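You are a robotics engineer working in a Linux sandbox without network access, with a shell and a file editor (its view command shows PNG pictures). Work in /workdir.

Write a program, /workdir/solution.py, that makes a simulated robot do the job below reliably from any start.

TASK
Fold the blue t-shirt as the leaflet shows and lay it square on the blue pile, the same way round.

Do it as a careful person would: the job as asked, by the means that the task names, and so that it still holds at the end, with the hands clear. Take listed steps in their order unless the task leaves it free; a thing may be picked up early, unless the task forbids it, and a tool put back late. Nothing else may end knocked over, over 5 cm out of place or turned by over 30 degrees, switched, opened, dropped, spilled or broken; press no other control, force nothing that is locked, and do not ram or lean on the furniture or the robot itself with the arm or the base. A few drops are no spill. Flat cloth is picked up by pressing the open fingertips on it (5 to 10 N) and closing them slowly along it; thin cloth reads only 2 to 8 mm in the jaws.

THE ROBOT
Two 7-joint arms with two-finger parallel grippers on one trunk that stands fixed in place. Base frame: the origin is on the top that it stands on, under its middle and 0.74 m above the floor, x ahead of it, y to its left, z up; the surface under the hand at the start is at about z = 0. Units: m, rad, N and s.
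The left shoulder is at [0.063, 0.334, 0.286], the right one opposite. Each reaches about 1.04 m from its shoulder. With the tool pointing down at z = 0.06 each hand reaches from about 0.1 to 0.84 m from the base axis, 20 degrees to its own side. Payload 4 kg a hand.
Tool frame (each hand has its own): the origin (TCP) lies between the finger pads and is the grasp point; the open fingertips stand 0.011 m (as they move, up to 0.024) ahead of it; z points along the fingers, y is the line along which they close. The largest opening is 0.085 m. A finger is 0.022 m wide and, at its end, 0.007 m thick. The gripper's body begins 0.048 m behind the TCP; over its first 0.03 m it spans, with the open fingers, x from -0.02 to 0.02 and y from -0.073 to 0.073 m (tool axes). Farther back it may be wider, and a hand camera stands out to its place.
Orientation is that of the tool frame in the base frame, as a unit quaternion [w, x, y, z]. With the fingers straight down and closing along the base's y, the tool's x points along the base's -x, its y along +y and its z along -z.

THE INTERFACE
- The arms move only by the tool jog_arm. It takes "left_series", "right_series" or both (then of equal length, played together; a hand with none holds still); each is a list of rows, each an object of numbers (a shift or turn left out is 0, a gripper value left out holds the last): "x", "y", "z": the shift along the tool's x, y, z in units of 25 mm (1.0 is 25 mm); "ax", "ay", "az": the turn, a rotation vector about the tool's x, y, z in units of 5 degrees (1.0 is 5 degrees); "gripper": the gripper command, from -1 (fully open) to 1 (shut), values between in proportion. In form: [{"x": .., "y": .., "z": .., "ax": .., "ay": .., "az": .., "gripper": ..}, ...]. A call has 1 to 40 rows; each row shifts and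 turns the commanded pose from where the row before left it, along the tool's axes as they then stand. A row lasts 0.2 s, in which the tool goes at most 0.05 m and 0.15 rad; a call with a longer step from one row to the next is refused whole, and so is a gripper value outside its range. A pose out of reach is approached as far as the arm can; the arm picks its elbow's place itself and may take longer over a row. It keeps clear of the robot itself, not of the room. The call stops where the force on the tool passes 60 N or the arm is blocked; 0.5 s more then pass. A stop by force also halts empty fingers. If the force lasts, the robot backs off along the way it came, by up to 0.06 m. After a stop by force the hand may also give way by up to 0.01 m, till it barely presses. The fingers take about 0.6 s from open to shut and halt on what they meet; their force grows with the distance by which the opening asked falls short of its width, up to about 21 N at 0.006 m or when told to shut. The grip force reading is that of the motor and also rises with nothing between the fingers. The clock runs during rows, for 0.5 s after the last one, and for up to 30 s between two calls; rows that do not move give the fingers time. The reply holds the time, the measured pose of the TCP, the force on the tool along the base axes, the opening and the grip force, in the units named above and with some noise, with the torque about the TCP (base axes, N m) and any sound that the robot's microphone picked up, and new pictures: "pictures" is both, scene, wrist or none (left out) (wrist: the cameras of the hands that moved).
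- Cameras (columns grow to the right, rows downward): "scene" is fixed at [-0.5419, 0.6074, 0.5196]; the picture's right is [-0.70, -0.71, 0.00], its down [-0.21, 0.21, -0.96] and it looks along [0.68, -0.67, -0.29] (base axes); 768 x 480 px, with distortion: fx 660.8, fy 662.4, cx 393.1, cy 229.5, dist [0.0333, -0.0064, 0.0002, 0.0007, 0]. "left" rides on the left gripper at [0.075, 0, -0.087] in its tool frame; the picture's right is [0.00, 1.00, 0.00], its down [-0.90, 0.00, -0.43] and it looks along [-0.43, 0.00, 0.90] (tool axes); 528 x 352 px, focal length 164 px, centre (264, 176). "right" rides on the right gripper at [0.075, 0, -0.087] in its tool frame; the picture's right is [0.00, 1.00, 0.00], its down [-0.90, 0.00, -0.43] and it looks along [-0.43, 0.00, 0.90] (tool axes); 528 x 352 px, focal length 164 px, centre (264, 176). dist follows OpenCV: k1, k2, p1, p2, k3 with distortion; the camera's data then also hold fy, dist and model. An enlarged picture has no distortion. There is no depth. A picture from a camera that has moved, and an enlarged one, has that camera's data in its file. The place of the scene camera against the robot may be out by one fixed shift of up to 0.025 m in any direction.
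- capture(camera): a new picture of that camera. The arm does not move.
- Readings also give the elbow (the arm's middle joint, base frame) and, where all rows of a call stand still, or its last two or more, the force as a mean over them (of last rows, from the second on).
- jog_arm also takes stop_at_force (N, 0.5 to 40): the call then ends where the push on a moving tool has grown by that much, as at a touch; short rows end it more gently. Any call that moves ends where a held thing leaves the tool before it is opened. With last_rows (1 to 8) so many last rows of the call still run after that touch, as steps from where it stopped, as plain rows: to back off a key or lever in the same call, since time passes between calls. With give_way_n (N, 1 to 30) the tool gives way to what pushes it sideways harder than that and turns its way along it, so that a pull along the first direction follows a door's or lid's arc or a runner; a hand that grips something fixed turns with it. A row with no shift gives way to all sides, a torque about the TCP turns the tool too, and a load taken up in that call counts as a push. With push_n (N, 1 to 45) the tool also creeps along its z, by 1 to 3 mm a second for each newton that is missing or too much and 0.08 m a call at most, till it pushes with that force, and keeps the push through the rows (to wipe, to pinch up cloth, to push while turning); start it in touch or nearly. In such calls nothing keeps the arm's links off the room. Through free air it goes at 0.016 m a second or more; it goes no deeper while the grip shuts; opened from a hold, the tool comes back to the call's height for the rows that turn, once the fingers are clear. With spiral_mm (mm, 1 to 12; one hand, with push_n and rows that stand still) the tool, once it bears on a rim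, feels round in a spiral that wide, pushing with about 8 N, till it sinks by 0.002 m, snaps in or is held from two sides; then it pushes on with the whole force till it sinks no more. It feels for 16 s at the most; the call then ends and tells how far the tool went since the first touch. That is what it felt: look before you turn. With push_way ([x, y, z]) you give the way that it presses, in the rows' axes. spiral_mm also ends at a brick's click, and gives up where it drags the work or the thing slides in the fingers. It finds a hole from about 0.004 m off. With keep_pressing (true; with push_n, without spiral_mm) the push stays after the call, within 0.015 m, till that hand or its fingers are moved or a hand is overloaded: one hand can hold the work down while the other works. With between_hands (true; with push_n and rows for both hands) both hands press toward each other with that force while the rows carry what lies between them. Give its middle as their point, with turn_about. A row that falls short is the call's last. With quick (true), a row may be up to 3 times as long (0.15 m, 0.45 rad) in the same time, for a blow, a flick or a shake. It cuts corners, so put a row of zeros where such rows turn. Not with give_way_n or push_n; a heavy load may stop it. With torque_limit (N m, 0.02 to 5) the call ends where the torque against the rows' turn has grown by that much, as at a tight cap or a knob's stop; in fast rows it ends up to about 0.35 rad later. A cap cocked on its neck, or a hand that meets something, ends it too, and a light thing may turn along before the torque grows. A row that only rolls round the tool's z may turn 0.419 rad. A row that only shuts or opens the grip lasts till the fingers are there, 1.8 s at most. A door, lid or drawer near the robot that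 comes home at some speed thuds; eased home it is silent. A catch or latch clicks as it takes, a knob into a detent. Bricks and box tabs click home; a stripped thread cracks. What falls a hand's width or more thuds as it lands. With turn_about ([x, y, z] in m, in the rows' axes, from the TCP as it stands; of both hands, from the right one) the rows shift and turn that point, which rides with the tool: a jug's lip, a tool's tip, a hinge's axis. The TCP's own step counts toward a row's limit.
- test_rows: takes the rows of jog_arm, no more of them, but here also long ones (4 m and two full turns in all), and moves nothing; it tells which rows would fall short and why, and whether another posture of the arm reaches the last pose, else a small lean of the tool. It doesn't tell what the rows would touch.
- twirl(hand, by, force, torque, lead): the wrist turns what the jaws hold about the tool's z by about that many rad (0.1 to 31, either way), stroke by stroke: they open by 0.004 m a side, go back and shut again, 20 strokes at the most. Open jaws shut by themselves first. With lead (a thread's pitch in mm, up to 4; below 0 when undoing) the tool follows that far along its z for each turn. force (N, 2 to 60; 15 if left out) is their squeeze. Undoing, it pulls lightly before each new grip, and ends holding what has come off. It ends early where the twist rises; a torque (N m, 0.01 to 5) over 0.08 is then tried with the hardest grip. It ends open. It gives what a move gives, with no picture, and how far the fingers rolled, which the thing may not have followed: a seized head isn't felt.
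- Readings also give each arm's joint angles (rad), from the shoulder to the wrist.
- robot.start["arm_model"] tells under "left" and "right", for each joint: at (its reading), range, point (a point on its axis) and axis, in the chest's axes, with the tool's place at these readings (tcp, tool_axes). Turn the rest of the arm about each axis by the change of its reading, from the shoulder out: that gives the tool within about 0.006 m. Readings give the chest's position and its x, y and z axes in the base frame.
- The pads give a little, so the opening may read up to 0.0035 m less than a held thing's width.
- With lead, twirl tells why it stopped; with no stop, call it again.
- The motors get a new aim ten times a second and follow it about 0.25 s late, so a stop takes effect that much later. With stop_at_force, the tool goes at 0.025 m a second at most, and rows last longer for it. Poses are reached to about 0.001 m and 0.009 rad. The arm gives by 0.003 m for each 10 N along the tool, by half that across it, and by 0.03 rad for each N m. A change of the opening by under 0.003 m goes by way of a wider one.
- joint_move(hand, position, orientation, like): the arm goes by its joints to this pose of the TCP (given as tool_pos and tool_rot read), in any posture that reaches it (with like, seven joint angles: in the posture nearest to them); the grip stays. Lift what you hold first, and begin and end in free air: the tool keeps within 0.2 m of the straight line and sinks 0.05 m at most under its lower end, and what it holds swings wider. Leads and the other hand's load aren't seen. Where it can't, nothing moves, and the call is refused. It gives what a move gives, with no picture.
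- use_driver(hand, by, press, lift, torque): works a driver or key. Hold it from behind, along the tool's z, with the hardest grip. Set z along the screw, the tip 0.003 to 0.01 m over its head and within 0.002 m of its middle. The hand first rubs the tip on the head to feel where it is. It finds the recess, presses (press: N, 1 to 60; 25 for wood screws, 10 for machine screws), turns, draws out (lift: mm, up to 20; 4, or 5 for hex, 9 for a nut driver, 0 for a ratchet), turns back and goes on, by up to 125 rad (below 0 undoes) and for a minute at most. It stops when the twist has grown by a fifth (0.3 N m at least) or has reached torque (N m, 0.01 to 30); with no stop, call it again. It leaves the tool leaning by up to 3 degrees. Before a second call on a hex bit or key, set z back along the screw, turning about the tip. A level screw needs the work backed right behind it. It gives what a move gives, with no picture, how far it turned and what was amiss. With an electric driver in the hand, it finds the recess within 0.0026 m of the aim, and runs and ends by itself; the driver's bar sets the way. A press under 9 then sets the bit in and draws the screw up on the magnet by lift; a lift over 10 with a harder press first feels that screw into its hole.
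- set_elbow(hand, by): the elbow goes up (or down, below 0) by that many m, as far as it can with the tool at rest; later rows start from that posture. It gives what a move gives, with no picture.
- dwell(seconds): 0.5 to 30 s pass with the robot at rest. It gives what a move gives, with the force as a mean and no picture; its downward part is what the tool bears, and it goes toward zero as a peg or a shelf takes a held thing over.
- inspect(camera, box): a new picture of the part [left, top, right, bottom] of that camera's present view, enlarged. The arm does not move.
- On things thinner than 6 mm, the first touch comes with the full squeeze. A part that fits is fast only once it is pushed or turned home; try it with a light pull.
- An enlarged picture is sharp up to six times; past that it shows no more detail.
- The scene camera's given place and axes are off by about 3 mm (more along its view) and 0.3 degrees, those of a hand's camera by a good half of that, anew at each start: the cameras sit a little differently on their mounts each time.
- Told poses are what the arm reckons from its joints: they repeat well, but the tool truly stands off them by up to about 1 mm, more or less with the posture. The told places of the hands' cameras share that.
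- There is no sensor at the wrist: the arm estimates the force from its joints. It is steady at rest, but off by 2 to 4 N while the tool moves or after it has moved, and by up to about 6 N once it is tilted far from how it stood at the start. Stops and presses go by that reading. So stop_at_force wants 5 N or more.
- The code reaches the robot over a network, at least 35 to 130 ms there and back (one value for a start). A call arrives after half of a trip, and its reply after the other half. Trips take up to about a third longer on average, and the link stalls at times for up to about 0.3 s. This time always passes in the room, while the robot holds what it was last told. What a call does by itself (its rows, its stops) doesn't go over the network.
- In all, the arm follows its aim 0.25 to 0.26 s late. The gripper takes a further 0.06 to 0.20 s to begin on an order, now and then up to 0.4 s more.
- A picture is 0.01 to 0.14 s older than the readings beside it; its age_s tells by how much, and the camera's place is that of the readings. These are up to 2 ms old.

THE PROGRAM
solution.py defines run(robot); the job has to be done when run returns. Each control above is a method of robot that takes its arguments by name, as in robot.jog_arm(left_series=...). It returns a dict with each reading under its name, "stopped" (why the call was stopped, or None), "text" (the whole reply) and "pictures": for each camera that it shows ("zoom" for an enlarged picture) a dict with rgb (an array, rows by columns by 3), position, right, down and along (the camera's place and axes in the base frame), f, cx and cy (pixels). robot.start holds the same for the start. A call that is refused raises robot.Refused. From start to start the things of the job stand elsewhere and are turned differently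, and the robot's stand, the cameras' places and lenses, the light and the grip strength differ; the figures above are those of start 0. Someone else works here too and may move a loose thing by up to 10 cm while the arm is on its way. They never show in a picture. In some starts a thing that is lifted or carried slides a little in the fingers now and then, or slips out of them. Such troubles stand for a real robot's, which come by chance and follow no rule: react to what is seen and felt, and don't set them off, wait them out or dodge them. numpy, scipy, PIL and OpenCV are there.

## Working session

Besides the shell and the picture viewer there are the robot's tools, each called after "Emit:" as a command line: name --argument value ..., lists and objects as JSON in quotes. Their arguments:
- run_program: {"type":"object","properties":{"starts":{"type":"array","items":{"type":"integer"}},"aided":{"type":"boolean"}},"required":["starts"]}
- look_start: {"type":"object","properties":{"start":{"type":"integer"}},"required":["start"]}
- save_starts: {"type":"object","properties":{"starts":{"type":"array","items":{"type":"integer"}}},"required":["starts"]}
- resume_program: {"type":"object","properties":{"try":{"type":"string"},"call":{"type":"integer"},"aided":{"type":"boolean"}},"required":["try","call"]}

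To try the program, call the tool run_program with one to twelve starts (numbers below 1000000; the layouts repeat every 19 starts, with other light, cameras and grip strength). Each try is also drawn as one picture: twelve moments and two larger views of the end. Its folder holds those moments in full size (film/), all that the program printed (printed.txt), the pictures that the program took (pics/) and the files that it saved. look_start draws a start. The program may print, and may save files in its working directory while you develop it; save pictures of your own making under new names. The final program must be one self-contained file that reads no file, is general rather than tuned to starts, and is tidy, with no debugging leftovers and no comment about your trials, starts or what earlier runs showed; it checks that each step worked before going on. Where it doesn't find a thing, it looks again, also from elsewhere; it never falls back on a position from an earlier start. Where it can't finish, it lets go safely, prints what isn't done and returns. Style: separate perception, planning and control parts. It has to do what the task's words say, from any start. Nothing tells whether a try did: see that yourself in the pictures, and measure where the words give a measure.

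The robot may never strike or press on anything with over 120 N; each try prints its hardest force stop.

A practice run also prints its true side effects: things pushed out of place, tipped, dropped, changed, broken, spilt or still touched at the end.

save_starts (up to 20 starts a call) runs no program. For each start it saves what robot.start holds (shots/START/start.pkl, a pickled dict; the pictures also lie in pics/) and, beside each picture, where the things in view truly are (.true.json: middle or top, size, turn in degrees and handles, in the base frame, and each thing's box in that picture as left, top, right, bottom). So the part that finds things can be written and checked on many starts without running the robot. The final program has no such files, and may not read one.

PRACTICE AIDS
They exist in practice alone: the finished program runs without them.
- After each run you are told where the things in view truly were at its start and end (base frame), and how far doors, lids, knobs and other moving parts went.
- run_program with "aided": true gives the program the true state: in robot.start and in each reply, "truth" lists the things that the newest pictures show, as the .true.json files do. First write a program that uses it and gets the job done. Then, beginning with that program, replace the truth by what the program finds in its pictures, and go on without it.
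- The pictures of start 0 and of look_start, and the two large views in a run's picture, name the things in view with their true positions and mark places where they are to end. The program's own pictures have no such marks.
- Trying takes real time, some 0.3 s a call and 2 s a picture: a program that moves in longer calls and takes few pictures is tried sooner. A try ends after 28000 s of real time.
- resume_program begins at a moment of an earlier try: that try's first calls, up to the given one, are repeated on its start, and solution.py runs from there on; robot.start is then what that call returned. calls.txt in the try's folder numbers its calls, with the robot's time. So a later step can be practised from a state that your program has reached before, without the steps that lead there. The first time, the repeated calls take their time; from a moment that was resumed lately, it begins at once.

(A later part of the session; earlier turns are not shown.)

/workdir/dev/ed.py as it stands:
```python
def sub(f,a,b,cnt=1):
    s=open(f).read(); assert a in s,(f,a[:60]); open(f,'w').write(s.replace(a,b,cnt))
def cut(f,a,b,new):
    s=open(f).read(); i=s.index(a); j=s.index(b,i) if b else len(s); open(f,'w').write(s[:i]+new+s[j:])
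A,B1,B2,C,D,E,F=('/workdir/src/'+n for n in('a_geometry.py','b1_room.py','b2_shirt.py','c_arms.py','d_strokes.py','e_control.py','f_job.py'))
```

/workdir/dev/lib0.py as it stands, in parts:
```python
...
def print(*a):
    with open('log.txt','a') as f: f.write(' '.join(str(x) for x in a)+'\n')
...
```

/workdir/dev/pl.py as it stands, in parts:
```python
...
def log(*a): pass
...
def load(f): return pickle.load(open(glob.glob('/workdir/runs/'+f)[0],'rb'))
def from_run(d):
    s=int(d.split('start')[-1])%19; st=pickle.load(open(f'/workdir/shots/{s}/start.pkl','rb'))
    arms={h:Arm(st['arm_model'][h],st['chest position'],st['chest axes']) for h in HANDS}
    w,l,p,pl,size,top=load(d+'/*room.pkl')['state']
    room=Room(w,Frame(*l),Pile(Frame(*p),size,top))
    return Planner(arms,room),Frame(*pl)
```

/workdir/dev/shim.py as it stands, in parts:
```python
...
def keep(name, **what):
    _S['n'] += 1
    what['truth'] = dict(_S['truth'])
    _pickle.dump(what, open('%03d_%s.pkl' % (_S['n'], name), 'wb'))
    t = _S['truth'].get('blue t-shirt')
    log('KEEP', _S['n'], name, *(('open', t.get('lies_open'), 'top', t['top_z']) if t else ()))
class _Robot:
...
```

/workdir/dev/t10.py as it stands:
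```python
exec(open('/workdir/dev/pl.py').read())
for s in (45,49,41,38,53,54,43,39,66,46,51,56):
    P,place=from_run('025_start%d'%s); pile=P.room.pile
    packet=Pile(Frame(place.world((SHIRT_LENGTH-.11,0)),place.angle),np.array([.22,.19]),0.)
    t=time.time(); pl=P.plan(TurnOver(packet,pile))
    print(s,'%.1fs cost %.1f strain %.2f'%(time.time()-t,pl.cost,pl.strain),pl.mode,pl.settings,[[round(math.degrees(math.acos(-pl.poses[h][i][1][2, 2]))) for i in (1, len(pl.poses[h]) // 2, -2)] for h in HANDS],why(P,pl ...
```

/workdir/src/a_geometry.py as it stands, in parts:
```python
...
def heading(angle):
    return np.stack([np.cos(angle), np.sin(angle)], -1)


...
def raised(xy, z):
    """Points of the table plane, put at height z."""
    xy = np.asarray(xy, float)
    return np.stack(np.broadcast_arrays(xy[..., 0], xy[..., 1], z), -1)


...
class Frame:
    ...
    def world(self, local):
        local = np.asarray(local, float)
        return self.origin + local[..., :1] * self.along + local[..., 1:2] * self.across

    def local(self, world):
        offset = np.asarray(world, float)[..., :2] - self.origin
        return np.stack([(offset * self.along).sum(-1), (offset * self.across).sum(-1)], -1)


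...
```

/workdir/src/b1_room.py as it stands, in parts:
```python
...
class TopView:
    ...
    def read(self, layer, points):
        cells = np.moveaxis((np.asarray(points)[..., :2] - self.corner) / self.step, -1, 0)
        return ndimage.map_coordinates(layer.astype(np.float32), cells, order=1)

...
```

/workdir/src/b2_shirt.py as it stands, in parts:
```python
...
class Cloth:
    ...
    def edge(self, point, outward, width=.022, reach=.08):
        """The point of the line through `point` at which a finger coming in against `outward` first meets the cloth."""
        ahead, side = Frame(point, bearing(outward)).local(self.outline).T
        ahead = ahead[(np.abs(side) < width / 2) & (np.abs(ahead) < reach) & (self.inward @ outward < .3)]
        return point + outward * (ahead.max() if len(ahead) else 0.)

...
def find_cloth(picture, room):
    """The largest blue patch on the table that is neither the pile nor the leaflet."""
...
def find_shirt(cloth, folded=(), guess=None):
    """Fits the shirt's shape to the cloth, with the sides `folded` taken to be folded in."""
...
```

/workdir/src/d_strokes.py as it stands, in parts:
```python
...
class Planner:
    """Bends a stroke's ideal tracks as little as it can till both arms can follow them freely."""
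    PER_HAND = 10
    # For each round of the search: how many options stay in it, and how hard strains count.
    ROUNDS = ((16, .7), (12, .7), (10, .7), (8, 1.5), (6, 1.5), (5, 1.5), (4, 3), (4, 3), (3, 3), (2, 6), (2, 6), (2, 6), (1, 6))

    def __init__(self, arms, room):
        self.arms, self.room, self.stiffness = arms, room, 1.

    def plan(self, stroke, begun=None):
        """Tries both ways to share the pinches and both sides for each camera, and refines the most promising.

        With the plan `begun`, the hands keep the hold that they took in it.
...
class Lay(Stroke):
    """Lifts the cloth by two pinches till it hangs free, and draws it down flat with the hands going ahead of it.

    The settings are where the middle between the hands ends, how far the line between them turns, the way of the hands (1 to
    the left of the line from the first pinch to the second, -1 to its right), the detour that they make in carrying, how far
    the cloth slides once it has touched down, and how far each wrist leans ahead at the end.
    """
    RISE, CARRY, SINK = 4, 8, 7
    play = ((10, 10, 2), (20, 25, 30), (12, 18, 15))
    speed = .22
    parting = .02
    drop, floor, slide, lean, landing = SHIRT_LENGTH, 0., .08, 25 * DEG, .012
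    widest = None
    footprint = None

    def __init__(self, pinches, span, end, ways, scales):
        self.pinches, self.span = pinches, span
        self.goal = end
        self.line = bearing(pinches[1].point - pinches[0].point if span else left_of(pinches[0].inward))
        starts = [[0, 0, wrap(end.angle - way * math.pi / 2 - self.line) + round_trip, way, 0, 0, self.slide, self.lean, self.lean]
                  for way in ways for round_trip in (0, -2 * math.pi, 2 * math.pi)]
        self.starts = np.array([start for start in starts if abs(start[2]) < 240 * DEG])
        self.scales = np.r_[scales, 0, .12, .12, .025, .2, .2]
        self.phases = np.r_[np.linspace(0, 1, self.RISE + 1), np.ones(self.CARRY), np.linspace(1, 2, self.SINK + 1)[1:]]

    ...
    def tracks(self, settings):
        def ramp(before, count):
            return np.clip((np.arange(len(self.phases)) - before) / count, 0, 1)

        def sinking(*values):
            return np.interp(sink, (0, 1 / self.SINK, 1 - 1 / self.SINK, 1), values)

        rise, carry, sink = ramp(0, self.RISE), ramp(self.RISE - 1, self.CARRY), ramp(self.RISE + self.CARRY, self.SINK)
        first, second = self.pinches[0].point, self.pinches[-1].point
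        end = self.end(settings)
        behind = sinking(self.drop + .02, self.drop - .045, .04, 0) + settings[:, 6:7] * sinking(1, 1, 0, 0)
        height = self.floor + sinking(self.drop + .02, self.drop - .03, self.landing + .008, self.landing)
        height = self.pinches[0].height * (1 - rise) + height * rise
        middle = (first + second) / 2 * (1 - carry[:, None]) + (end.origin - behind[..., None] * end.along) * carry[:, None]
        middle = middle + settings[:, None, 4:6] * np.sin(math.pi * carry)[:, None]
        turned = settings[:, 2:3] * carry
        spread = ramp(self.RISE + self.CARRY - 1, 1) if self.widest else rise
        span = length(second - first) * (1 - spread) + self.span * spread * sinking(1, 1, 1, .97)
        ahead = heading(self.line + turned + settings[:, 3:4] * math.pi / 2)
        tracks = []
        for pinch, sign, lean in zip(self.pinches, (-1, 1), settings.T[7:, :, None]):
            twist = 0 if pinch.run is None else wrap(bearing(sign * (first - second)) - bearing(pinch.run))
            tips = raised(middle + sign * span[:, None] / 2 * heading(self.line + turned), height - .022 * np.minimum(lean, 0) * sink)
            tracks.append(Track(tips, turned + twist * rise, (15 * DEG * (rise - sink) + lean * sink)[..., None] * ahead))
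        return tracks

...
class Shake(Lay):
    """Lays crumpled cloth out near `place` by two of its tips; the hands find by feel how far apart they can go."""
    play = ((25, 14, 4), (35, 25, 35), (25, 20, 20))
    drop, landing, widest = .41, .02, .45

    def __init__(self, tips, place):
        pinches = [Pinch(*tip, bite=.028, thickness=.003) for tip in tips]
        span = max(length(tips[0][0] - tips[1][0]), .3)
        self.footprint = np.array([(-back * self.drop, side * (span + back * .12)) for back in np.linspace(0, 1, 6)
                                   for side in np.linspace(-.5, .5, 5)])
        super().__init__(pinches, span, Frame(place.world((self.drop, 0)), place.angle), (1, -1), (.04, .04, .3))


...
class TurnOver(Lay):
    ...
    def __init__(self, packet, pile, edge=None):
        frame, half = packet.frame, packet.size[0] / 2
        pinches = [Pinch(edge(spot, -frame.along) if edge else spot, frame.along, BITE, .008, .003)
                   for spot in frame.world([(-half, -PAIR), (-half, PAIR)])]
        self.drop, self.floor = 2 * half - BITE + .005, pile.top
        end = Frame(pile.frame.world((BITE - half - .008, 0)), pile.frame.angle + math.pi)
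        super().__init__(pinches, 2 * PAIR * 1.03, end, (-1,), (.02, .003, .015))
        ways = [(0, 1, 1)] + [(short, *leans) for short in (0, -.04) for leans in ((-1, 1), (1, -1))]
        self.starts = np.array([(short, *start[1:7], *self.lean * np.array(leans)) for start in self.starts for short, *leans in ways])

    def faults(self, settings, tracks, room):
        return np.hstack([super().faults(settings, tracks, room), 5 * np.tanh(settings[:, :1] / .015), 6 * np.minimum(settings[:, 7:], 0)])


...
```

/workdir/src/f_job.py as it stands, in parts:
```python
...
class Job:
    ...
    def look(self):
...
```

Emit:
resume_program --try "025_start53" --call 116 --aided true

```text
start 53: the program ran to its end; ended at 396 s after 39 calls; force stops 0; side effects: none; picture: runs/029_start53/film.png
truly, at the start (base frame, m): blue t-shirt middle [0.223, -0.116, 0.026], its own corners (two of the hem, then the upper outer ends) [[0.239, -0.106, 0.001], [0.173, -0.099, 0.001], [0.131, -0.094, 0.005], [0.321, -0.108, 0.001]], the middle of its top edge [0.131, -0.047, 0.001], 24% lying open; folded blue t-shirt middle [0.391, -0.494, 0.052], turned -28.0 degrees; folded blue t-shirt middle [0.398, -0.485, 0.031], turned -27.0 degrees; folded blue t-shirt middle [0.389, -0.486, 0.01], turned -29.0 degrees; leaflet middle [0.718, -0.286, 0.133], turned -47.0 degrees
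truly, at the end (base frame, m): blue t-shirt middle [0.385, -0.493, 0.073], its own corners (two of the hem, then the upper outer ends) [[0.345, -0.382, 0.069], [0.493, -0.43, 0.068], [0.442, -0.439, 0.068], [0.365, -0.475, 0.074]], the middle of its top edge [0.424, -0.382, 0.063], 29% lying open; folded blue t-shirt middle [0.391, -0.494, 0.052], turned -28.0 degrees; folded blue t-shirt middle [0.397, -0.485, 0.031], turned -27.0 degrees; folded blue t-shirt middle [0.389, -0.486, 0.01], turned -29.0 degrees
```

```bash
cd /workdir; grep -vE "dev|hover|travel" runs/029_start53/log.txt | cut -c1-200 | tail -34; python dev/v.py -w 1 -n 4 -p 480 runs/029_start53/*_{held,final}.pkl; cp pics/m.png pics/n.png; python dev/fin.py 450 2 runs/029_start53/*final.pkl
```

```text
[2 t322 r4] KEEP 1 room open 0.27 top 0.042
[4 t322 r6] KEEP 2 look open 0.27 top 0.042
[4 t322 r8] PLAN TurnOver cost 53.1 strain 0.04 [0.0, 0.0, 1.0] [-0.04, -0.0, -0.079, -1.0, -0.0, -0.0, 0.033, -0.869, 0.611] [[7, 17, 49], [7, 15, 35]]
[5 t334 r20]   . joi l [0.262, -0.104, 0.142] F[2, 0, 0] g85.1 r [0.34, -0.52, 0.45] F[0, 0, -1] g85.1
[6 t339 r27]   . joi l [0.262, -0.104, 0.142] F[2, 0, 0] g85.1 r [0.396, -0.157, 0.141] F[0, 1, -1] g85.1
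[7 t340 r29]   . jog l [0.27, -0.094, 0.08] F[1, 1, -2] g32.9 r [0.395, -0.145, 0.081] F[0, 1, -2] g32.9
[10 t342 r42]   . jog l [0.273, -0.103, 0.029] F[0, 0, 6] g33.1 r [0.39, -0.146, 0.03] F[0, 1, 8] g33.1
[11 t344 r77]   . jog l [0.27, -0.114, 0.031] F[0, 1, 9] g9.2 r [0.387, -0.156, 0.032] F[3, 5, 10] g8.5
[12 t350 r165]   . jog l [0.27, -0.115, 0.032] F[2, 1, 8] g7.1 r [0.387, -0.156, 0.032] F[2, 5, 10] g8.5
[13 t352 r182]   . jog l [0.32, -0.179, 0.301] F[1, -1, -1] g6.4 r [0.436, -0.237, 0.298] F[-2, 3, 0] g6.9
[14 t354 r191]   . jog l [0.419, -0.285, 0.3] F[0, 0, 0] g6.4 r [0.531, -0.349, 0.299] F[-2, 2, -2] g6.9
[17 t354 r194] KEEP 5 hang open 0.09 top 0.298
[18 t357 r216]   . jog l [0.323, -0.496, 0.104] F[0, 1, -3] g6.0 r [0.413, -0.58, 0.091] F[-1, 4, 2] g7.1
[20 t357 r219] KEEP 6 held open 0.27 top 0.101
[21 t358 r234]   . jog l [0.323, -0.497, 0.105] F[1, 2, -2] g39.6 r [0.414, -0.58, 0.09] F[-2, 3, 1] g40.7
[22 t360 r247]   . jog l [0.348, -0.447, 0.18] F[0, 2, -1] g40.0 r [0.378, -0.649, 0.182] F[-2, 4, -1] g40.5
[23 t371 r254]   . joi l [0.32, -0.045, 0.48] F[0, 1, -1] g40.0 r [0.378, -0.648, 0.182] F[-2, 3, -1] g40.5
[24 t374 r257]   . joi l [0.32, -0.045, 0.48] F[0, 2, 0] g40.0 r [0.337, -0.467, 0.33] F[-1, 0, -1] g40.5
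[26 t374 r259] KEEP 7 final open 0.28 top 0.106
[26 t374 r259] ONPILE [0.039, 0.014] 5
[26 t374 r260] PLAN Drag cost 1.7 strain 0.08 [1.0, 1.0, 0.0] [] [[0, 0, 0], [4, 32, 40]]
[27 t377 r262]   . joi l [0.32, -0.045, 0.48] F[-1, 2, 0] g40.0 r [0.36, -0.543, 0.203] F[0, 1, 0] g40.5
[28 t378 r263]   . jog l [0.32, -0.045, 0.48] F[-1, 2, 0] g40.0 r [0.356, -0.555, 0.143] F[0, 1, -1] g34.5
[30 t379 r277]   . jog l [0.32, -0.045, 0.48] F[0, 2, 0] g40.0 r [0.358, -0.551, 0.088] F[-1, 2, 1] g34.5
[31 t381 r315]   . jog l [0.32, -0.045, 0.48] F[0, 2, 0] g40.0 r [0.362, -0.539, 0.09] F[-1, -1, 1] g6.4
[32 t387 r397]   . jog l [0.32, -0.045, 0.48] F[0, 2, 0] g40.0 r [0.362, -0.539, 0.09] F[-1, -1, 0] g6.4
[33 t389 r427]   . jog l [0.32, -0.045, 0.48] F[-2, 1, 0] g40.0 r [0.346, -0.585, 0.091] F[-2, 5, 1] g3.9
[34 t389 r430] KEEP 9 held open 0.29 top 0.104
[35 t390 r450]   . jog l [0.32, -0.045, 0.48] F[-2, 1, 0] g40.0 r [0.347, -0.586, 0.092] F[-2, 4, 2] g40.0
[36 t393 r469]   . jog l [0.32, -0.045, 0.48] F[-1, 1, 0] g40.0 r [0.32, -0.66, 0.178] F[-2, 4, -1] g40.0
[37 t396 r472]   . joi l [0.32, -0.045, 0.48] F[-1, 1, -1] g40.0 r [0.337, -0.467, 0.33] F[1, 0, -2] g40.0
[39 t396 r474] KEEP 10 final open 0.29 top 0.101
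[39 t396 r474] ONPILE [0.01, 0.012] 9
[39 t396 r474] END
runs/029_start53/007_final.pkl my pile [-0.  0.] 1.4 [0.214 0.176] 0.058 top 0.106
runs/029_start53/010_final.pkl my pile [-0.  0.] 1.4 [0.214 0.176] 0.058 top 0.101
```

View /workdir/pics/m.png

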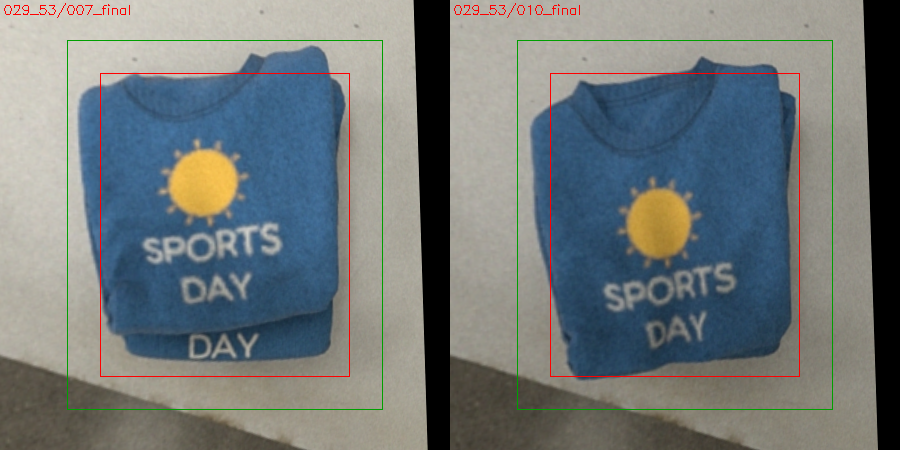

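```bash
cd /workdir
python - <<'E'
exec(open('/workdir/dev/ed.py').read())
sub(D,"""            tips = raised(middle + sign * span[:, None] / 2 * heading(self.line + turned), height - .022 * np.minimum(lean, 0) * sink)
""","""            trailing = np.maximum(-lean, 0) * sink
            tips = raised(middle + sign * span[:, None] / 2 * heading(self.line + turned) - .02 * trailing[..., None] * ahead,
                          height + .035 * trailing)
""")
sub(D,"play = ((10, 10, 2), (20, 25, 30), (12, 18, 15))","play = ((10, 10, 2), (20, 25, 30), (12, 18, 2))")
sub(D,"(35, 25, 35), (25, 20, 20))","(35, 25, 35), (25, 20, 2))")
sub(D,".025, .2, .2]",".025, .3, .3]")
sub(D,"for short in (0, -.04) for leans in ((-1, 1), (1, -1))]","for short in (0, -.04) for leans in ((-1.2, 1), (1, -1.2))]")
sub(D,"6 * np.minimum(settings[:, 7:], 0)","4 * np.minimum(settings[:, 7:], 0)")
sub(D,"ROUNDS = ((16, .7), (12, .7), (10, .7), (8, 1.5), (6, 1.5), (5, 1.5), (4, 3), (4, 3), (3, 3), (2, 6), (2, 6), (2, 6), (1, 6))",
"ROUNDS = ((24, .7), (16, .7), (12, .7), (10, 1.5), (8, 1.5), (6, 1.5), (6, 3), (5, 3), (4, 3), (4, 6), (3, 6), (2, 6), (2, 6), (1, 6))")
E
python dev/t10.py
cat > dev/t11.py <<'E'
exec(open('/workdir/dev/pl.py').read())
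import os
out=[]
for f in sorted(glob.glob('/workdir/runs/02[25]_*/*look.pkl')):
    d=f.split('/')[-2]; P,place=from_run(d); k=pickle.load(open(f,'rb')); t=k['truth']['blue t-shirt']
    if t['lies_open']<.74: continue
    c=find_cloth(k['pic'],P.room)
    if c.sun_showing>.1: continue
    s=find_shirt(c); v=c.view; F=s.frame
    shade=np.log(v.light+.02); ridge=np.abs(ndimage.gaussian_filter(shade,2)-ndimage.gaussian_filter(shade,6))
    l=F.local(v.points); inner=ndimage.binary_erosion(c.mask,iterations=14)&(np.abs(l[...,1])<.11)
    e=lambda a,b,o:F.local(c.edge(F.world((a,b)),o,.006,.1))
    W=[e(a,.15,F.across)[1]-e(a,-.15,-F.across)[1] for a in(.03,.11,.19)]
    H=[e(0,b,-F.along)[0] for b in(-.12,0,.12)]; S=[s.length-e(.4,b,F.along)[0] for b in(-.12,-.085,0,.085,.12)]
    print(d[2:].replace('start',''),f[-12:-9],'op%.2f top%.3f L%.3f col%.3f'%(t['lies_open'],t['top_z'],s.length,s.collar_width),'W',np.round(np.array(W)*1000),'H',np.round(np.array(H)*1000),'S',np.round(np.array(S)*1000),'wr %.3f %.3f'%((ridge[inner]>.05).mean(),(ridge[inner]>.03).mean()))
E
python dev/t11.py
```

```text
45 3.0s cost 22.6 strain 0.09 [0 1 1] [-0.002  0.001 -0.698 -1.     0.005 -0.002  0.032 -0.833  0.611] [[11, 25, 53], [19, 13, 35]] l:trunk18@22 l:q4 0.08@1 l:far0.983@20 arms19@1
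49 3.0s cost 47.1 strain 0.11 [0 1 1] [-0.073  0.    -1.744 -1.    -0.022  0.012  0.025 -0.65   0.609] [[15, 47, 46], [14, 17, 35]] l:trunk18@21 l:far0.983@12 r:pile20@20 r:q4 0.08@19 arms19@1
41 3.0s cost 85.2 strain 0.44 [0 1 0] [-0.013  0.002 -1.215 -1.     0.018 -0.002  0.033 -1.036  0.628] [[6, 40, 76], [17, 16, 37]] l:trunk11@22 l:pile17@20 l:q4 0.08@1 l:far0.990@20 arms13@1
38 2.9s cost 18.1 strain 0.08 [0 1 1] [-0.001  0.001 -1.048 -1.     0.002 -0.002  0.035 -0.79   0.596] [[16, 24, 53], [14, 19, 34]] l:trunk18@22 l:far0.983@20 arms19@1
53 2.9s cost 7.0 strain 0.03 [0 0 1] [-0.    -0.     0.    -1.     0.     0.     0.033 -0.444  0.611] [[7, 17, 34], [7, 15, 35]] l:far0.982@20 arms19@1
54 2.9s cost 5.6 strain 0.03 [0 0 1] [-0.    -0.    -0.873 -1.     0.     0.     0.034 -0.384  0.611] [[7, 19, 27], [7, 14, 35]] l:far0.982@14 arms19@1
43 2.9s cost 5.3 strain 0.02 [0 0 1] [-0.    -0.    -1.047 -1.    -0.017 -0.003  0.03  -0.345  0.611] [[7, 22, 23], [7, 16, 35]] l:far0.982@21 arms20@1
39 2.9s cost 5.4 strain 0.03 [0 0 1] [-0.     0.    -0.873 -1.    -0.002  0.011  0.029  0.123  0.591] [[5, 32, 15], [8, 6, 34]] l:trunk19@1 l:far0.982@22 arms19@1
66 3.0s cost 12.5 strain 0.03 [0 1 1] [-0.    -0.    -0.697 -1.     0.     0.     0.03  -0.32   0.611] [[15, 40, 35], [15, 15, 35]] l:trunk20@1 l:far0.982@20 arms19@1
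46 3.0s cost 55.9 strain 0.68 [0 1 1] [-0.002 -0.001 -1.215 -1.    -0.    -0.     0.075 -0.559  0.611] [[11, 28, 48], [26, 23, 35]] l:trunk6@4 l:far0.985@14 r:leaf17@1 arms14@1
51 2.9s cost 7.9 strain 0.03 [0 0 1] [-0.    -0.    -0.349 -1.     0.     0.006  0.037 -0.398  0.611] [[7, 41, 32], [7, 23, 35]] l:far0.982@14 arms19@1
56 2.9s cost 13.3 strain 0.07 [0 0 1] [-0.    -0.    -0.174 -1.    -0.001 -0.001  0.032 -0.405  0.611] [[8, 41, 49], [5, 15, 35]] l:far0.983@20 r:leaf19@1 arms19@1
2_24 011 op0.81 top0.031 L0.425 col0.053 W [295. 290. 290.] H [-4. -2. 10.] S [64. 37.  1. 33. 57.] wr 0.163 0.307
2_24 016 op0.85 top0.030 L0.413 col0.074 W [302. 302. 305.] H [-3. -1.  8.] S [54. 34.  3. 19. 31.] wr 0.163 0.310
2_24 017 op0.85 top0.030 L0.413 col0.074 W [303. 301. 306.] H [-4. -1.  8.] S [54. 34.  3. 19. 31.] wr 0.163 0.309
2_26 011 op0.84 top0.033 L0.420 col0.060 W [295. 299. 300.] H [-1. -1. -0.] S [63. 38.  1. 29. 53.] wr 0.112 0.209
2_26 016 op0.80 top0.037 L0.431 col0.060 W [284. 290. 281.] H [ 1. -2.  3.] S [119.  44.   1.  29.  55.] wr 0.080 0.157
2_26 017 op0.80 top0.037 L0.432 col0.060 W [284. 290. 281.] H [ 1. -2.  4.] S [119.  43.   1.  30.  55.] wr 0.078 0.159
2_30 011 op0.83 top0.040 L0.419 col0.057 W [296. 306. 306.] H [-3.  2. -3.] S [57. 39.  1. 27. 52.] wr 0.161 0.287
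2_30 016 op0.90 top0.030 L0.438 col0.084 W [304. 303. 312.] H [ 3. -0.  3.] S [45. 29.  3. 22. 37.] wr 0.074 0.152
2_30 017 op0.90 top0.030 L0.438 col0.083 W [304. 303. 312.] H [ 3. -0.  4.] S [45. 28.  3. 22. 37.] wr 0.077 0.157
2_35 006 op0.77 top0.029 L0.422 col0.024 W [269. 292. 306.] H [-1. -2.  6.] S [74. 56. 12. 50. 94.] wr 0.067 0.146
2_35 011 op0.85 top0.032 L0.417 col0.091 W [281. 309. 311.] H [ 2.  1. -1.] S [36. 23.  2. 16. 42.] wr 0.125 0.224
2_35 012 op0.85 top0.032 L0.417 col0.091 W [281. 309. 311.] H [ 2.  1. -1.] S [36. 23.  2. 16. 42.] wr 0.122 0.216
5_38 010 op0.86 top0.031 L0.434 col0.074 W [301. 300. 290.] H [6. 1. 1.] S [52. 29.  4. 24. 37.] wr 0.029 0.067
5_39 010 op0.76 top0.047 L0.438 col0.024 W [233. 255. 267.] H [  0. -12.  12.] S [63. 39. -2. 47. 79.] wr 0.191 0.355
5_43 010 op0.78 top0.043 L0.394 col0.059 W [270. 288. 298.] H [-13.  -1.   3.] S [60. 40.  3. 34. 61.] wr 0.239 0.405
5_43 014 op0.82 top0.037 L0.398 col0.066 W [292. 299. 304.] H [-7. -1.  8.] S [52. 34.  3. 32. 42.] wr 0.216 0.379
5_43 018 op0.84 top0.034 L0.397 col0.065 W [294. 303. 306.] H [-3.  1.  8.] S [42. 28.  8. 21. 36.] wr 0.198 0.372
5_43 022 op0.82 top0.031 L0.398 col0.076 W [295. 306. 307.] H [-6. -0.  5.] S [43. 27.  5. 24. 40.] wr 0.169 0.290
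5_45 010 op0.90 top0.030 L0.408 col0.085 W [309. 303. 308.] H [  7.   0. -14.] S [51. 34.  5. 21. 35.] wr 0.105 0.176
5_46 006 op0.76 top0.043 L0.424 col0.009 W [282. 295. 305.] H [-3. -0. -1.] S [80. 67. 28. 45. 94.] wr 0.094 0.198
5_46 010 op0.90 top0.049 L0.436 col0.091 W [310. 320. 321.] H [-6. -1. 11.] S [43. 26.  8. 13. 25.] wr 0.003 0.020
5_46 014 op0.91 top0.044 L0.437 col0.093 W [311. 319. 322.] H [-2. -1.  3.] S [41. 26.  9. 15. 26.] wr 0.008 0.027
5_46 018 op0.92 top0.045 L0.437 col0.096 W [314. 317. 321.] H [-3. -1.  3.] S [41. 25. 10. 14. 26.] wr 0.001 0.011
5_46 022 op0.92 top0.045 L0.435 col0.099 W [312. 316. 321.] H [ 3. -1.  2.] S [37. 23. 10. 12. 26.] wr 0.001 0.010
5_49 010 op0.83 top0.034 L0.393 col0.074 W [281. 292. 305.] H [ 2.  1. -5.] S [53. 31.  5. 23. 37.] wr 0.224 0.353
5_49 014 op0.82 top0.036 L0.390 col0.086 W [299. 302. 312.] H [ 2.  2. -4.] S [43. 28.  5. 21. 33.] wr 0.168 0.274
5_49 018 op0.81 top0.040 L0.391 col0.089 W [300. 301. 311.] H [-0.  1. -2.] S [42. 27.  4. 20. 34.] wr 0.174 0.280
5_49 022 op0.82 top0.034 L0.390 col0.092 W [296. 302. 313.] H [ -2.   1. -14.] S [43. 27.  5. 19. 33.] wr 0.186 0.286
5_53 006 op0.84 top0.034 L0.421 col0.021 W [295. 303. 307.] H [ 0. -2.  4.] S [64. 53. 12. 29. 66.] wr 0.055 0.160
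5_53 010 op0.94 top0.024 L0.431 col0.087 W [314. 315. 318.] H [-4.  1.  2.] S [46. 30.  9. 15. 26.] wr 0.001 0.013
5_54 010 op0.77 top0.050 L0.424 col0.041 W [245. 282. 293.] H [71. -8.  4.] S [47. 33.  9. 22. 35.] wr 0.179 0.288
5_54 014 op0.79 top0.044 L0.423 col0.096 W [301. 288. 269.] H [20. -4. -4.] S [49. 40.  2. 13. 25.] wr 0.168 0.286
5_54 018 op0.93 top0.022 L0.434 col0.097 W [298. 307. 311.] H [-0.  0. -1.] S [33. 19.  9. 19. 31.] wr 0.010 0.042
5_54 022 op0.92 top0.022 L0.430 col0.102 W [307. 312. 313.] H [ 2. -0. -3.] S [34. 19.  8. 16. 28.] wr 0.000 0.012
```

```bash
cd /workdir && wc -l src/*.py dev/*.py && cat src/a_geometry.py && cat src/f_job.py
```

```text
   120 src/a_geometry.py
   185 src/b1_room.py
   133 src/b2_shirt.py
   215 src/c_arms.py
   436 src/d_strokes.py
   144 src/e_control.py
   271 src/f_job.py
    10 dev/build.py
   114 dev/core0.py
    22 dev/e1.py
    40 dev/e2.py
   112 dev/e3.py
    11 dev/e4.py
    14 dev/e5.py
    22 dev/e6.py
    13 dev/e7.py
    27 dev/e8.py
    33 dev/e9.py
     5 dev/ed.py
    42 dev/ex.py
    35 dev/fake.py
    17 dev/fin.py
    47 dev/kin.py
    32 dev/lay.py
    69 dev/lib0.py
    36 dev/mk_dry.py
    13 dev/mkx.py
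    19 dev/mont.py
    61 dev/pl.py
    53 dev/shim.py
    13 dev/t1.py
     6 dev/t10.py
    15 dev/t11.py
    16 dev/t2.py
    23 dev/t3.py
    12 dev/t4.py
    13 dev/t5.py
     8 dev/t6.py
    22 dev/t7.py
    12 dev/t8.py
     8 dev/t9.py
    28 dev/top.py
    11 dev/tv.py
    22 dev/v.py
    31 dev/x_dry.py
    12 dev/x_jm.py
     9 dev/x_survey.py
     9 dev/x_t1.py
    15 dev/x_truthhem.py
     3 dev/x_var.py
  2639 total
"""Fold a crumpled t-shirt as the leaflet shows and lay it square on the pile.

Perception turns hand-camera pictures into top views of the table and finds the walls, the leaflet, the pile and the
shirt in them. Planning fits two-handed strokes to the arms and the room. Control plays them. The job at the end of the
file takes the leaflet's steps in turn and looks at the result of each.

Units are m, rad and s, in the base frame. A place on the shirt is (s, w): s runs from the hem to the collar and w across,
from the middle line.
"""
import itertools
import math
from dataclasses import dataclass, field, replace

import cv2
import numpy as np
from scipy import ndimage
from scipy.spatial import cKDTree
from scipy.spatial.transform import Rotation

# ======================================================================================================================
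# Geometry
# ======================================================================================================================

HANDS = ('left', 'right')
OTHER = {'left': 'right', 'right': 'left'}
DEG = math.pi / 180
UP = np.array([0., 0., 1.])


def length(v):
    return np.sqrt(np.einsum('...i,...i', v, v))


def unit(v):
    v = np.asarray(v, float)
    return v / np.maximum(length(v), 1e-9)[..., None]


def heading(angle):
    return np.stack([np.cos(angle), np.sin(angle)], -1)


def bearing(v):
    return np.arctan2(v[..., 1], v[..., 0])


def left_of(v):
    return np.stack([-v[..., 1], v[..., 0]], -1)


def wrap(angle, period=2 * math.pi):
    return (angle + period / 2) % period - period / 2


def raised(xy, z):
    """Points of the table plane, put at height z."""
    xy = np.asarray(xy, float)
    return np.stack(np.broadcast_arrays(xy[..., 0], xy[..., 1], z), -1)


def turn(vector):
    """Rotation matrices of rotation vectors."""
    vector = np.asarray(vector, float)
    return Rotation.from_rotvec(vector.reshape(-1, 3)).as_matrix().reshape(vector.shape + (3,))


def tool_frame(yaw, lean=(0., 0.)):
    """Fingers down, the camera on the side `yaw`, the wrist leant over by the angle and toward the side of `lean`."""
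    side = heading(yaw)
    x, y = raised(side, 0.), raised(-left_of(side), 0.)
    return turn(raised(left_of(np.asarray(lean, float)), 0.)) @ np.stack([x, y, np.broadcast_to(-UP, x.shape)], -1)


@dataclass
class Frame:
    """Axes in the table plane."""
    origin: np.ndarray
    angle: float

    @property
    def along(self):
        return heading(self.angle)

    @property
    def across(self):
        return left_of(self.along)

    def world(self, local):
        local = np.asarray(local, float)
        return self.origin + local[..., :1] * self.along + local[..., 1:2] * self.across

    def local(self, world):
        offset = np.asarray(world, float)[..., :2] - self.origin
        return np.stack([(offset * self.along).sum(-1), (offset * self.across).sum(-1)], -1)


def area(ring):
    """The area of a closed polygon, positive if it runs counter-clockwise."""
    return (left_of(ring) * np.roll(ring, -1, 0)).sum() / 2


def resampled(ring, step):
    """Evenly spaced points on a closed polygon."""
    ring = np.vstack([ring, ring[:1]])
    run = np.r_[0, np.cumsum(length(np.diff(ring, axis=0)))]
    marks = np.linspace(0, run[-1], max(int(run[-1] / step), 8), endpoint=False)
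    return np.stack([np.interp(marks, run, ring[:, k]) for k in (0, 1)], -1)


HALF_SHIRT = np.array([(0, .15), (.25, .15), (.235, .18), (.29, .225), (.362, .14), (.407, .053), (.423, .04), (.419, .02)])
SHIRT = np.vstack([HALF_SHIRT * (1, -1), HALF_SHIRT[::-1]])
SHIRT_SPOTS = np.vstack([resampled(SHIRT, .05), list(itertools.product(np.arange(.06, .4, .075), (-.08, 0, .08)))])
SHIRT_LENGTH = .423
NECK_TO_SUN = .125
HEM_WIDTH = .3
HALF_WIDTH = .092
LEAFLET_SIZE = (.193, .42, .265)
LEAFLET_LEAN = 28 * DEG


# ======================================================================================================================
# The job
# ======================================================================================================================

class Job:
    def __init__(self, robot):
        self.body = Body(robot)
        self.room = self.body.room
        self.planner = Planner(self.body.arms, self.room)
        self.place = None

    # Looking

    def survey(self):
        body, room = self.body, self.room
        pictures = [body.robot.start['pictures'][hand] for hand in HANDS]
        body.play({hand: [(raised(position, .4), rotation), (REST[hand][0], rotation)]
                   for hand, (position, rotation) in body.aims.items()}, .2)
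        body.rest()
        pictures += [body.picture(hand) for hand in HANDS]
        for hand, lean in (('right', (-25, 0)), ('left', (-25, 0)), ('right', (0, 25)), ('left', (0, -25)), (None, None)):
            room.leaflet = find_leaflet(pictures)
            sightings = [(picture, pile) for picture in pictures if (pile := find_pile(picture))]
            if room.leaflet and sightings:
                break
            if not hand:
                raise Trouble('the leaflet or the pile is nowhere to be seen')
            position, rotation = body.aims[hand]
            body.play({hand: [(position - .05 * UP, turn(raised(left_of(np.array(lean) * DEG), 0.)) @ rotation)]})
            pictures.append(body.picture(hand))
            body.play({hand: [(position, rotation)]})
        room.pile, room.walls = sightings[-1][1], find_walls(pictures, room.leaflet)
        picture = self.over_pile()
        if pile := find_pile(picture):
            room.pile = find_pile(picture, pile_height(sightings + [(picture, pile)]) + .003) or pile
        log('pile', room.pile)  #D
        self.place = choose_place(self.planner)
        log('STATE', [(n.tolist(), float(o)) for n, o in room.walls], *[(f.origin.tolist(), float(f.angle)) for f in (room.leaflet, room.pile.frame, self.place)], room.pile.size.tolist(), room.pile.top)  #D
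        keep('room', pics=pictures + [picture], state=(room.walls, *[(f.origin, f.angle) for f in (room.leaflet, room.pile.frame, self.place)], room.pile.size, room.pile.top))  #D

    def over_pile(self):
        """A picture of the pile from straight above."""
        middle = self.room.pile.frame.origin
        outward = unit(middle - self.body.arms['right'].shoulder[:2])
        over = raised(middle - .06 * outward, .33), tool_frame(bearing(outward))
        self.body.travel(self.body.reaching(dict(REST, right=over)))
        return self.body.close_up('right', raised(middle, self.room.pile.top), .19)

    def look(self):
        self.body.rest()
        cloth = find_cloth(self.body.picture('left'), self.room)
        if not cloth:
            raise Trouble('the shirt is nowhere to be seen')
        picture = self.body.close_up('left', raised(cloth.middle, 0.), length(cloth.outline - cloth.middle).max() + .01)
        keep('look', pic=picture)  #D
        return find_cloth(picture, self.room) or cloth

    # Handling

    def plan(self, stroke, begun=None):
        plan = self.planner.plan(stroke, begun)
        log('PLAN', type(stroke).__name__, 'cost %.1f strain %.2f' % (plan.cost, plan.strain), plan.mode, plan.settings, [[round(math.degrees(math.acos(-plan.poses[h][i][1][2, 2]))) for i in (1, len(plan.poses[h]) // 2, -2)] for h in HANDS])  #D
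        return plan

    def take_hold(self, plan, cloth):
        """Pinches as planned, after a last look from close by at the edges of `cloth`."""
        body = self.body
        if not plan.safe:
            raise Trouble('the arms have no room for the next move')
        shifts = dict.fromkeys(plan.pinches, 0.)

        def pose(hand, back=0., shut=0.):
            pinch, (position, rotation) = plan.pinches[hand], plan.poses[hand][1]
            inward = shifts[hand] - STAY * (pinch.gap - shut) / 2
            return position + raised(inward * pinch.inward, tip_ahead(pinch.gap - shut) - TIP) - back * rotation[:, 2], rotation

        body.travel({hand: plan.postures[hand][0] for hand in HANDS})
        body.play({hand: [pose(hand, .055)] for hand in shifts}, gaps={hand: pinch.gap for hand, pinch in plan.pinches.items()})
        for hand, pinch in plan.pinches.items():
            picture = body.picture(hand)
            keep('hover', pic=picture, point=pinch.point, inward=pinch.inward, gap=pinch.gap)  #D
            shifts[hand] = edge_shift(picture, cloth, pinch.edge, pinch.inward) if cloth else 0.
            if shifts[hand] is None:
                raise Missed('the shirt has moved')
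        body.play({hand: [pose(hand, back) for back in (.03, .012, .004, 0)] for hand in shifts}, .2)
        sweeps = {hand: pinch.gap - .007 for hand, pinch in plan.pinches.items()}
        shares = np.linspace(0, 1, int(min(sweeps.values()) / .0034) + 1)[1:]
        body.play({hand: [pose(hand, 0., share * sweeps[hand]) for share in shares] for hand in shifts},
                  gaps=dict.fromkeys(shifts, .007))
        body.set_fingers(dict.fromkeys(shifts, 0.))
        if min(map(body.gap, shifts)) < .001:
            raise Missed('a pinch came up empty')

    def follow(self, plan, first, last):
        """Plays a part of a plan in short legs, each checked from the postures that the arms have truly taken."""
        body = self.body
        numbers = np.arange(len(plan.poses['left']))[first:last]
        for leg in np.array_split(numbers, math.ceil(len(numbers) / 8)):
            paths = {hand: [plan.poses[hand][k] for k in leg] for hand in plan.pinches}
            log('dev', *[np.abs(body.postures()[h] - plan.postures[h][leg[0] - 1]).max() for h in HANDS])  #D
            if not self.planner.is_free(body.postures(), paths):
                log('REPOSTURE')  #D
                for hand in paths:
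                    body.swing(hand, plan.postures[hand][leg[0] - 1])
                if not self.planner.is_free(body.postures(), paths):
                    raise Trouble('an arm has strayed from its planned way')
            body.play(paths, plan.stroke.speed)
            if min(map(body.gap, paths)) < .0007:
                raise Trouble('the cloth has slipped from the fingers')

    def release(self, plan):
        self.body.set_fingers(dict.fromkeys(plan.pinches, plan.stroke.opening))
        self.follow(plan, -2, None)

    def perform(self, plan, cloth):
        stroke, first = plan.stroke, 2
        self.take_hold(plan, cloth)
        if isinstance(stroke, Lay):
            first = Lay.RISE + Lay.CARRY + 1
            if stroke.widest:
                self.follow(plan, 2, first)
                stroke.span = self.feel_span(stroke.widest)
                stroke.starts = (plan.settings - plan.freedom[-len(stroke.scales):] * stroke.scales)[None]
                plan = self.plan(stroke, plan)
                if not plan.safe:
                    raise Trouble('the arms have no room to lay the shirt out')
            else:
                self.follow(plan, 2, first)
                keep('hang', pics=[self.body.picture(c) for c in ('scene', 'left', 'right')])  #D
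        self.follow(plan, first, -2)
        keep('held', pics=[self.body.picture(hand) for hand in plan.pinches])  #D
        self.release(plan)

    def feel_span(self, widest):
        """Moves the hands apart till the cloth pulls on them. Gives the span at which it is just taut."""
        body, pulls = self.body, []
        while True:
            tips = [body.aims[hand][0] + TIP * body.aims[hand][1][:, 2] for hand in HANDS]
            span, line = length(tips[0] - tips[1]), unit(tips[0] - tips[1])
            step = min(.022, widest - span)
            paths = {hand: [(body.aims[hand][0] + sign * step / 2 * line, body.aims[hand][1])] for hand, sign in zip(HANDS, (1, -1))}
            if step < .003 or not self.planner.is_free(body.postures(), paths):
                return span
            body.play(paths)
            pulls.append(np.subtract(body.reading['right_wrist_force'], body.reading['left_wrist_force']) @ line / 2)
            log('pull', span + step, pulls[-1])  #D
            if pulls[-1] > min(min(pulls), 2.) + 3.:
                return span + step - .028

    def let_go(self):
        body = self.body
        body.set_fingers(dict.fromkeys(HANDS, .04))
        body.play({hand: [(position - .08 * rotation[:, 2] * (position[2] < .2), rotation)] for hand, (position, rotation) in body.aims.items()})

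    def attempt(self, step, *arguments):
        """Takes a step, anew if the hands miss the cloth."""
        for tries_left in (2, 1, 0):
            try:
                return step(*arguments)
            except Missed as missed:
                log('MISSED', missed)  #D
                if not tries_left:
                    raise
                self.let_go()
                self.cloth = self.look()

    # The leaflet's steps

    def shake_plan(self, cloth):
        """A plan to take the cloth by two tips far apart; of open cloth, by two that lie along one side."""
        def worth(pair):
            across = Frame(pair[0][0], bearing(pair[1][0] - pair[0][0])).local(cloth.outline)[:, 1]
            return length(pair[0][0] - pair[1][0]) - 1.5 * (cloth.area > .06) * min(across.max(), -across.min())

        tips = [tip for tip in cloth.tips() if self.room.distances(raised(tip[0], .06)).min() > .035]
        plans = []
        for pair in sorted(itertools.combinations(tips, 2), key=worth, reverse=True)[:8]:
            plan = self.plan(Shake(pair, self.place))
            plans.append((plan.cost + 1000 * (not plan.safe) - 1000 * worth(pair), len(plans), plan))
            if plan.safe and plan.cost < 40:
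                break
        return min(plans)[2]

    def see(self, folded=()):
        shirt = find_shirt(self.cloth, folded, self.frame if folded else None)
        self.frame = shirt.frame
        log('SHIRT', round(shirt.frame.angle / DEG), 'area %.3f L %.3f collar %.3f sun %.1f' % (self.cloth.area, shirt.length, shirt.collar_width, self.cloth.sun_showing), np.percentile(shirt.misses, (50, 90)), [[round(1000 * shirt.frame.local(self.cloth.edge(shirt.frame.world((s, sg * .12)), sg * shirt.frame.across, .04, .15))[1]) for s in (.03, .12, .2, .27, .31, .35)] for sg in (1, -1)])  #D
        return shirt

    def spread_once(self):
        """One more lay toward the flat shirt. Tells whether it is there already."""
        shirt, cloth = self.see(), self.cloth
        frame, corners = shirt.frame, [shirt.hem_corner(side) for side in (-1, 1)]
        hem = frame.local(corners[1]) - frame.local(corners[0])
        flat = np.percentile(shirt.misses, 90) < .018 and .06 < shirt.collar_width < .12 and hem[1] > .26 and abs(hem[0]) < .025
        placed = abs(wrap(frame.angle - self.place.angle)) < 9 * DEG and length(frame.origin - self.place.origin) < .035
        if flat and placed and not shirt.face_up:
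            return True
        plan = None
        if cloth.area > .085 and np.median(shirt.misses) < (.025 if cloth.print else .012) and hem[1] > .16:
            for exact in (True, False):
                plan = self.plan(HemLay(frame, corners, shirt.face_up, self.place, cloth.edge, exact))
                if plan.safe and plan.cost < 60:
                    break
        self.perform(plan if plan and plan.safe and plan.cost < 120 else self.shake_plan(cloth), cloth)
        self.cloth = self.look()
        return False

    def fold_side(self, side, folded):
        shirt = self.see(folded)
        self.perform(self.plan(side_fold(shirt.frame, shirt.length, side, self.cloth.edge)), self.cloth)
        self.cloth = self.look()

    def tuck_in(self):
        """Folds in whatever sticks out furthest at a side. Tells whether nothing does."""
        frame = self.see((1, -1)).frame
        local = frame.local(self.cloth.outline)
        s, w = local[np.argmax(np.abs(local[:, 1]))]
        out, inward = abs(w) - HALF_WIDTH, -np.sign(w) * frame.across
        if out < .014:
            return True
        pinch = Pinch(frame.world((s, w)), inward, min(out, .022))
        crease = Frame(pinch.held + inward * max(out - pinch.bite, .008), bearing(inward))
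        self.perform(self.plan(Fold([pinch], crease, 25 * DEG, .018, 0.)), self.cloth)
        self.cloth = self.look()
        return False

    def fold_hem(self):
        shirt = self.see((1, -1))
        frame, cloth = shirt.frame, self.cloth
        shoulders = [cloth.edge(frame.world((shirt.length, w)), frame.along, .006) for w in (-PAIR, PAIR)]
        self.setback = shirt.length - frame.local(shoulders)[:, 0].mean()
        self.perform(self.plan(hem_fold(frame, shirt.length, cloth.edge)), cloth)
        self.cloth = self.look()

    def turn_over(self):
        self.packet = Pile(*box_round(self.cloth.outline, self.frame.angle), 0.)
        log('PACKET', self.packet.size, 'fill', self.cloth.area / self.packet.size.prod(), 'setback', self.setback)  #D
        self.perform(self.plan(TurnOver(self.packet, self.setback, self.room.pile, self.cloth.edge)), self.cloth)

    def square_up(self, act):
        pile, half = self.room.pile, self.packet.size[0] / 2
        picture = self.over_pile()
        keep('final', pics=[picture, self.body.picture('scene')])  #D
        view = TopView(picture, pile.frame.origin, .25, pile.top + .03)
        printed = view.find_print(view.inside(max(view.garments(), key=area)))[1]
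        if not printed:
            raise Trouble('the print does not show')
        frame = Frame(printed.world((NECK_TO_SUN - .008 - half, 0)), printed.angle)
        log('ONPILE', pile.frame.local(frame.origin), round(wrap(frame.angle - pile.frame.angle) / DEG))  #D
        if act and pile.frame.local(frame.origin)[0] > .012:
            pinch = Pinch(frame.world((-half, 0)), frame.along, .022, .012, .003, pile.top + .005)
            self.perform(self.plan(Drag([pinch], frame, pile.frame)), None)
            return False
        return True

    def do(self):
        self.survey()
        self.cloth = self.look()
        if not any(self.attempt(self.spread_once) for _ in range(5)):
            raise Trouble('the shirt will not lie flat')
        self.attempt(self.fold_side, 1, ())
        self.attempt(self.fold_side, -1, (1,))
        any(self.attempt(self.tuck_in) for _ in range(2))
        self.attempt(self.fold_hem)
        self.attempt(self.turn_over)
        self.square_up(True) or self.square_up(False)


def run(robot):
    Job(robot).do()
```

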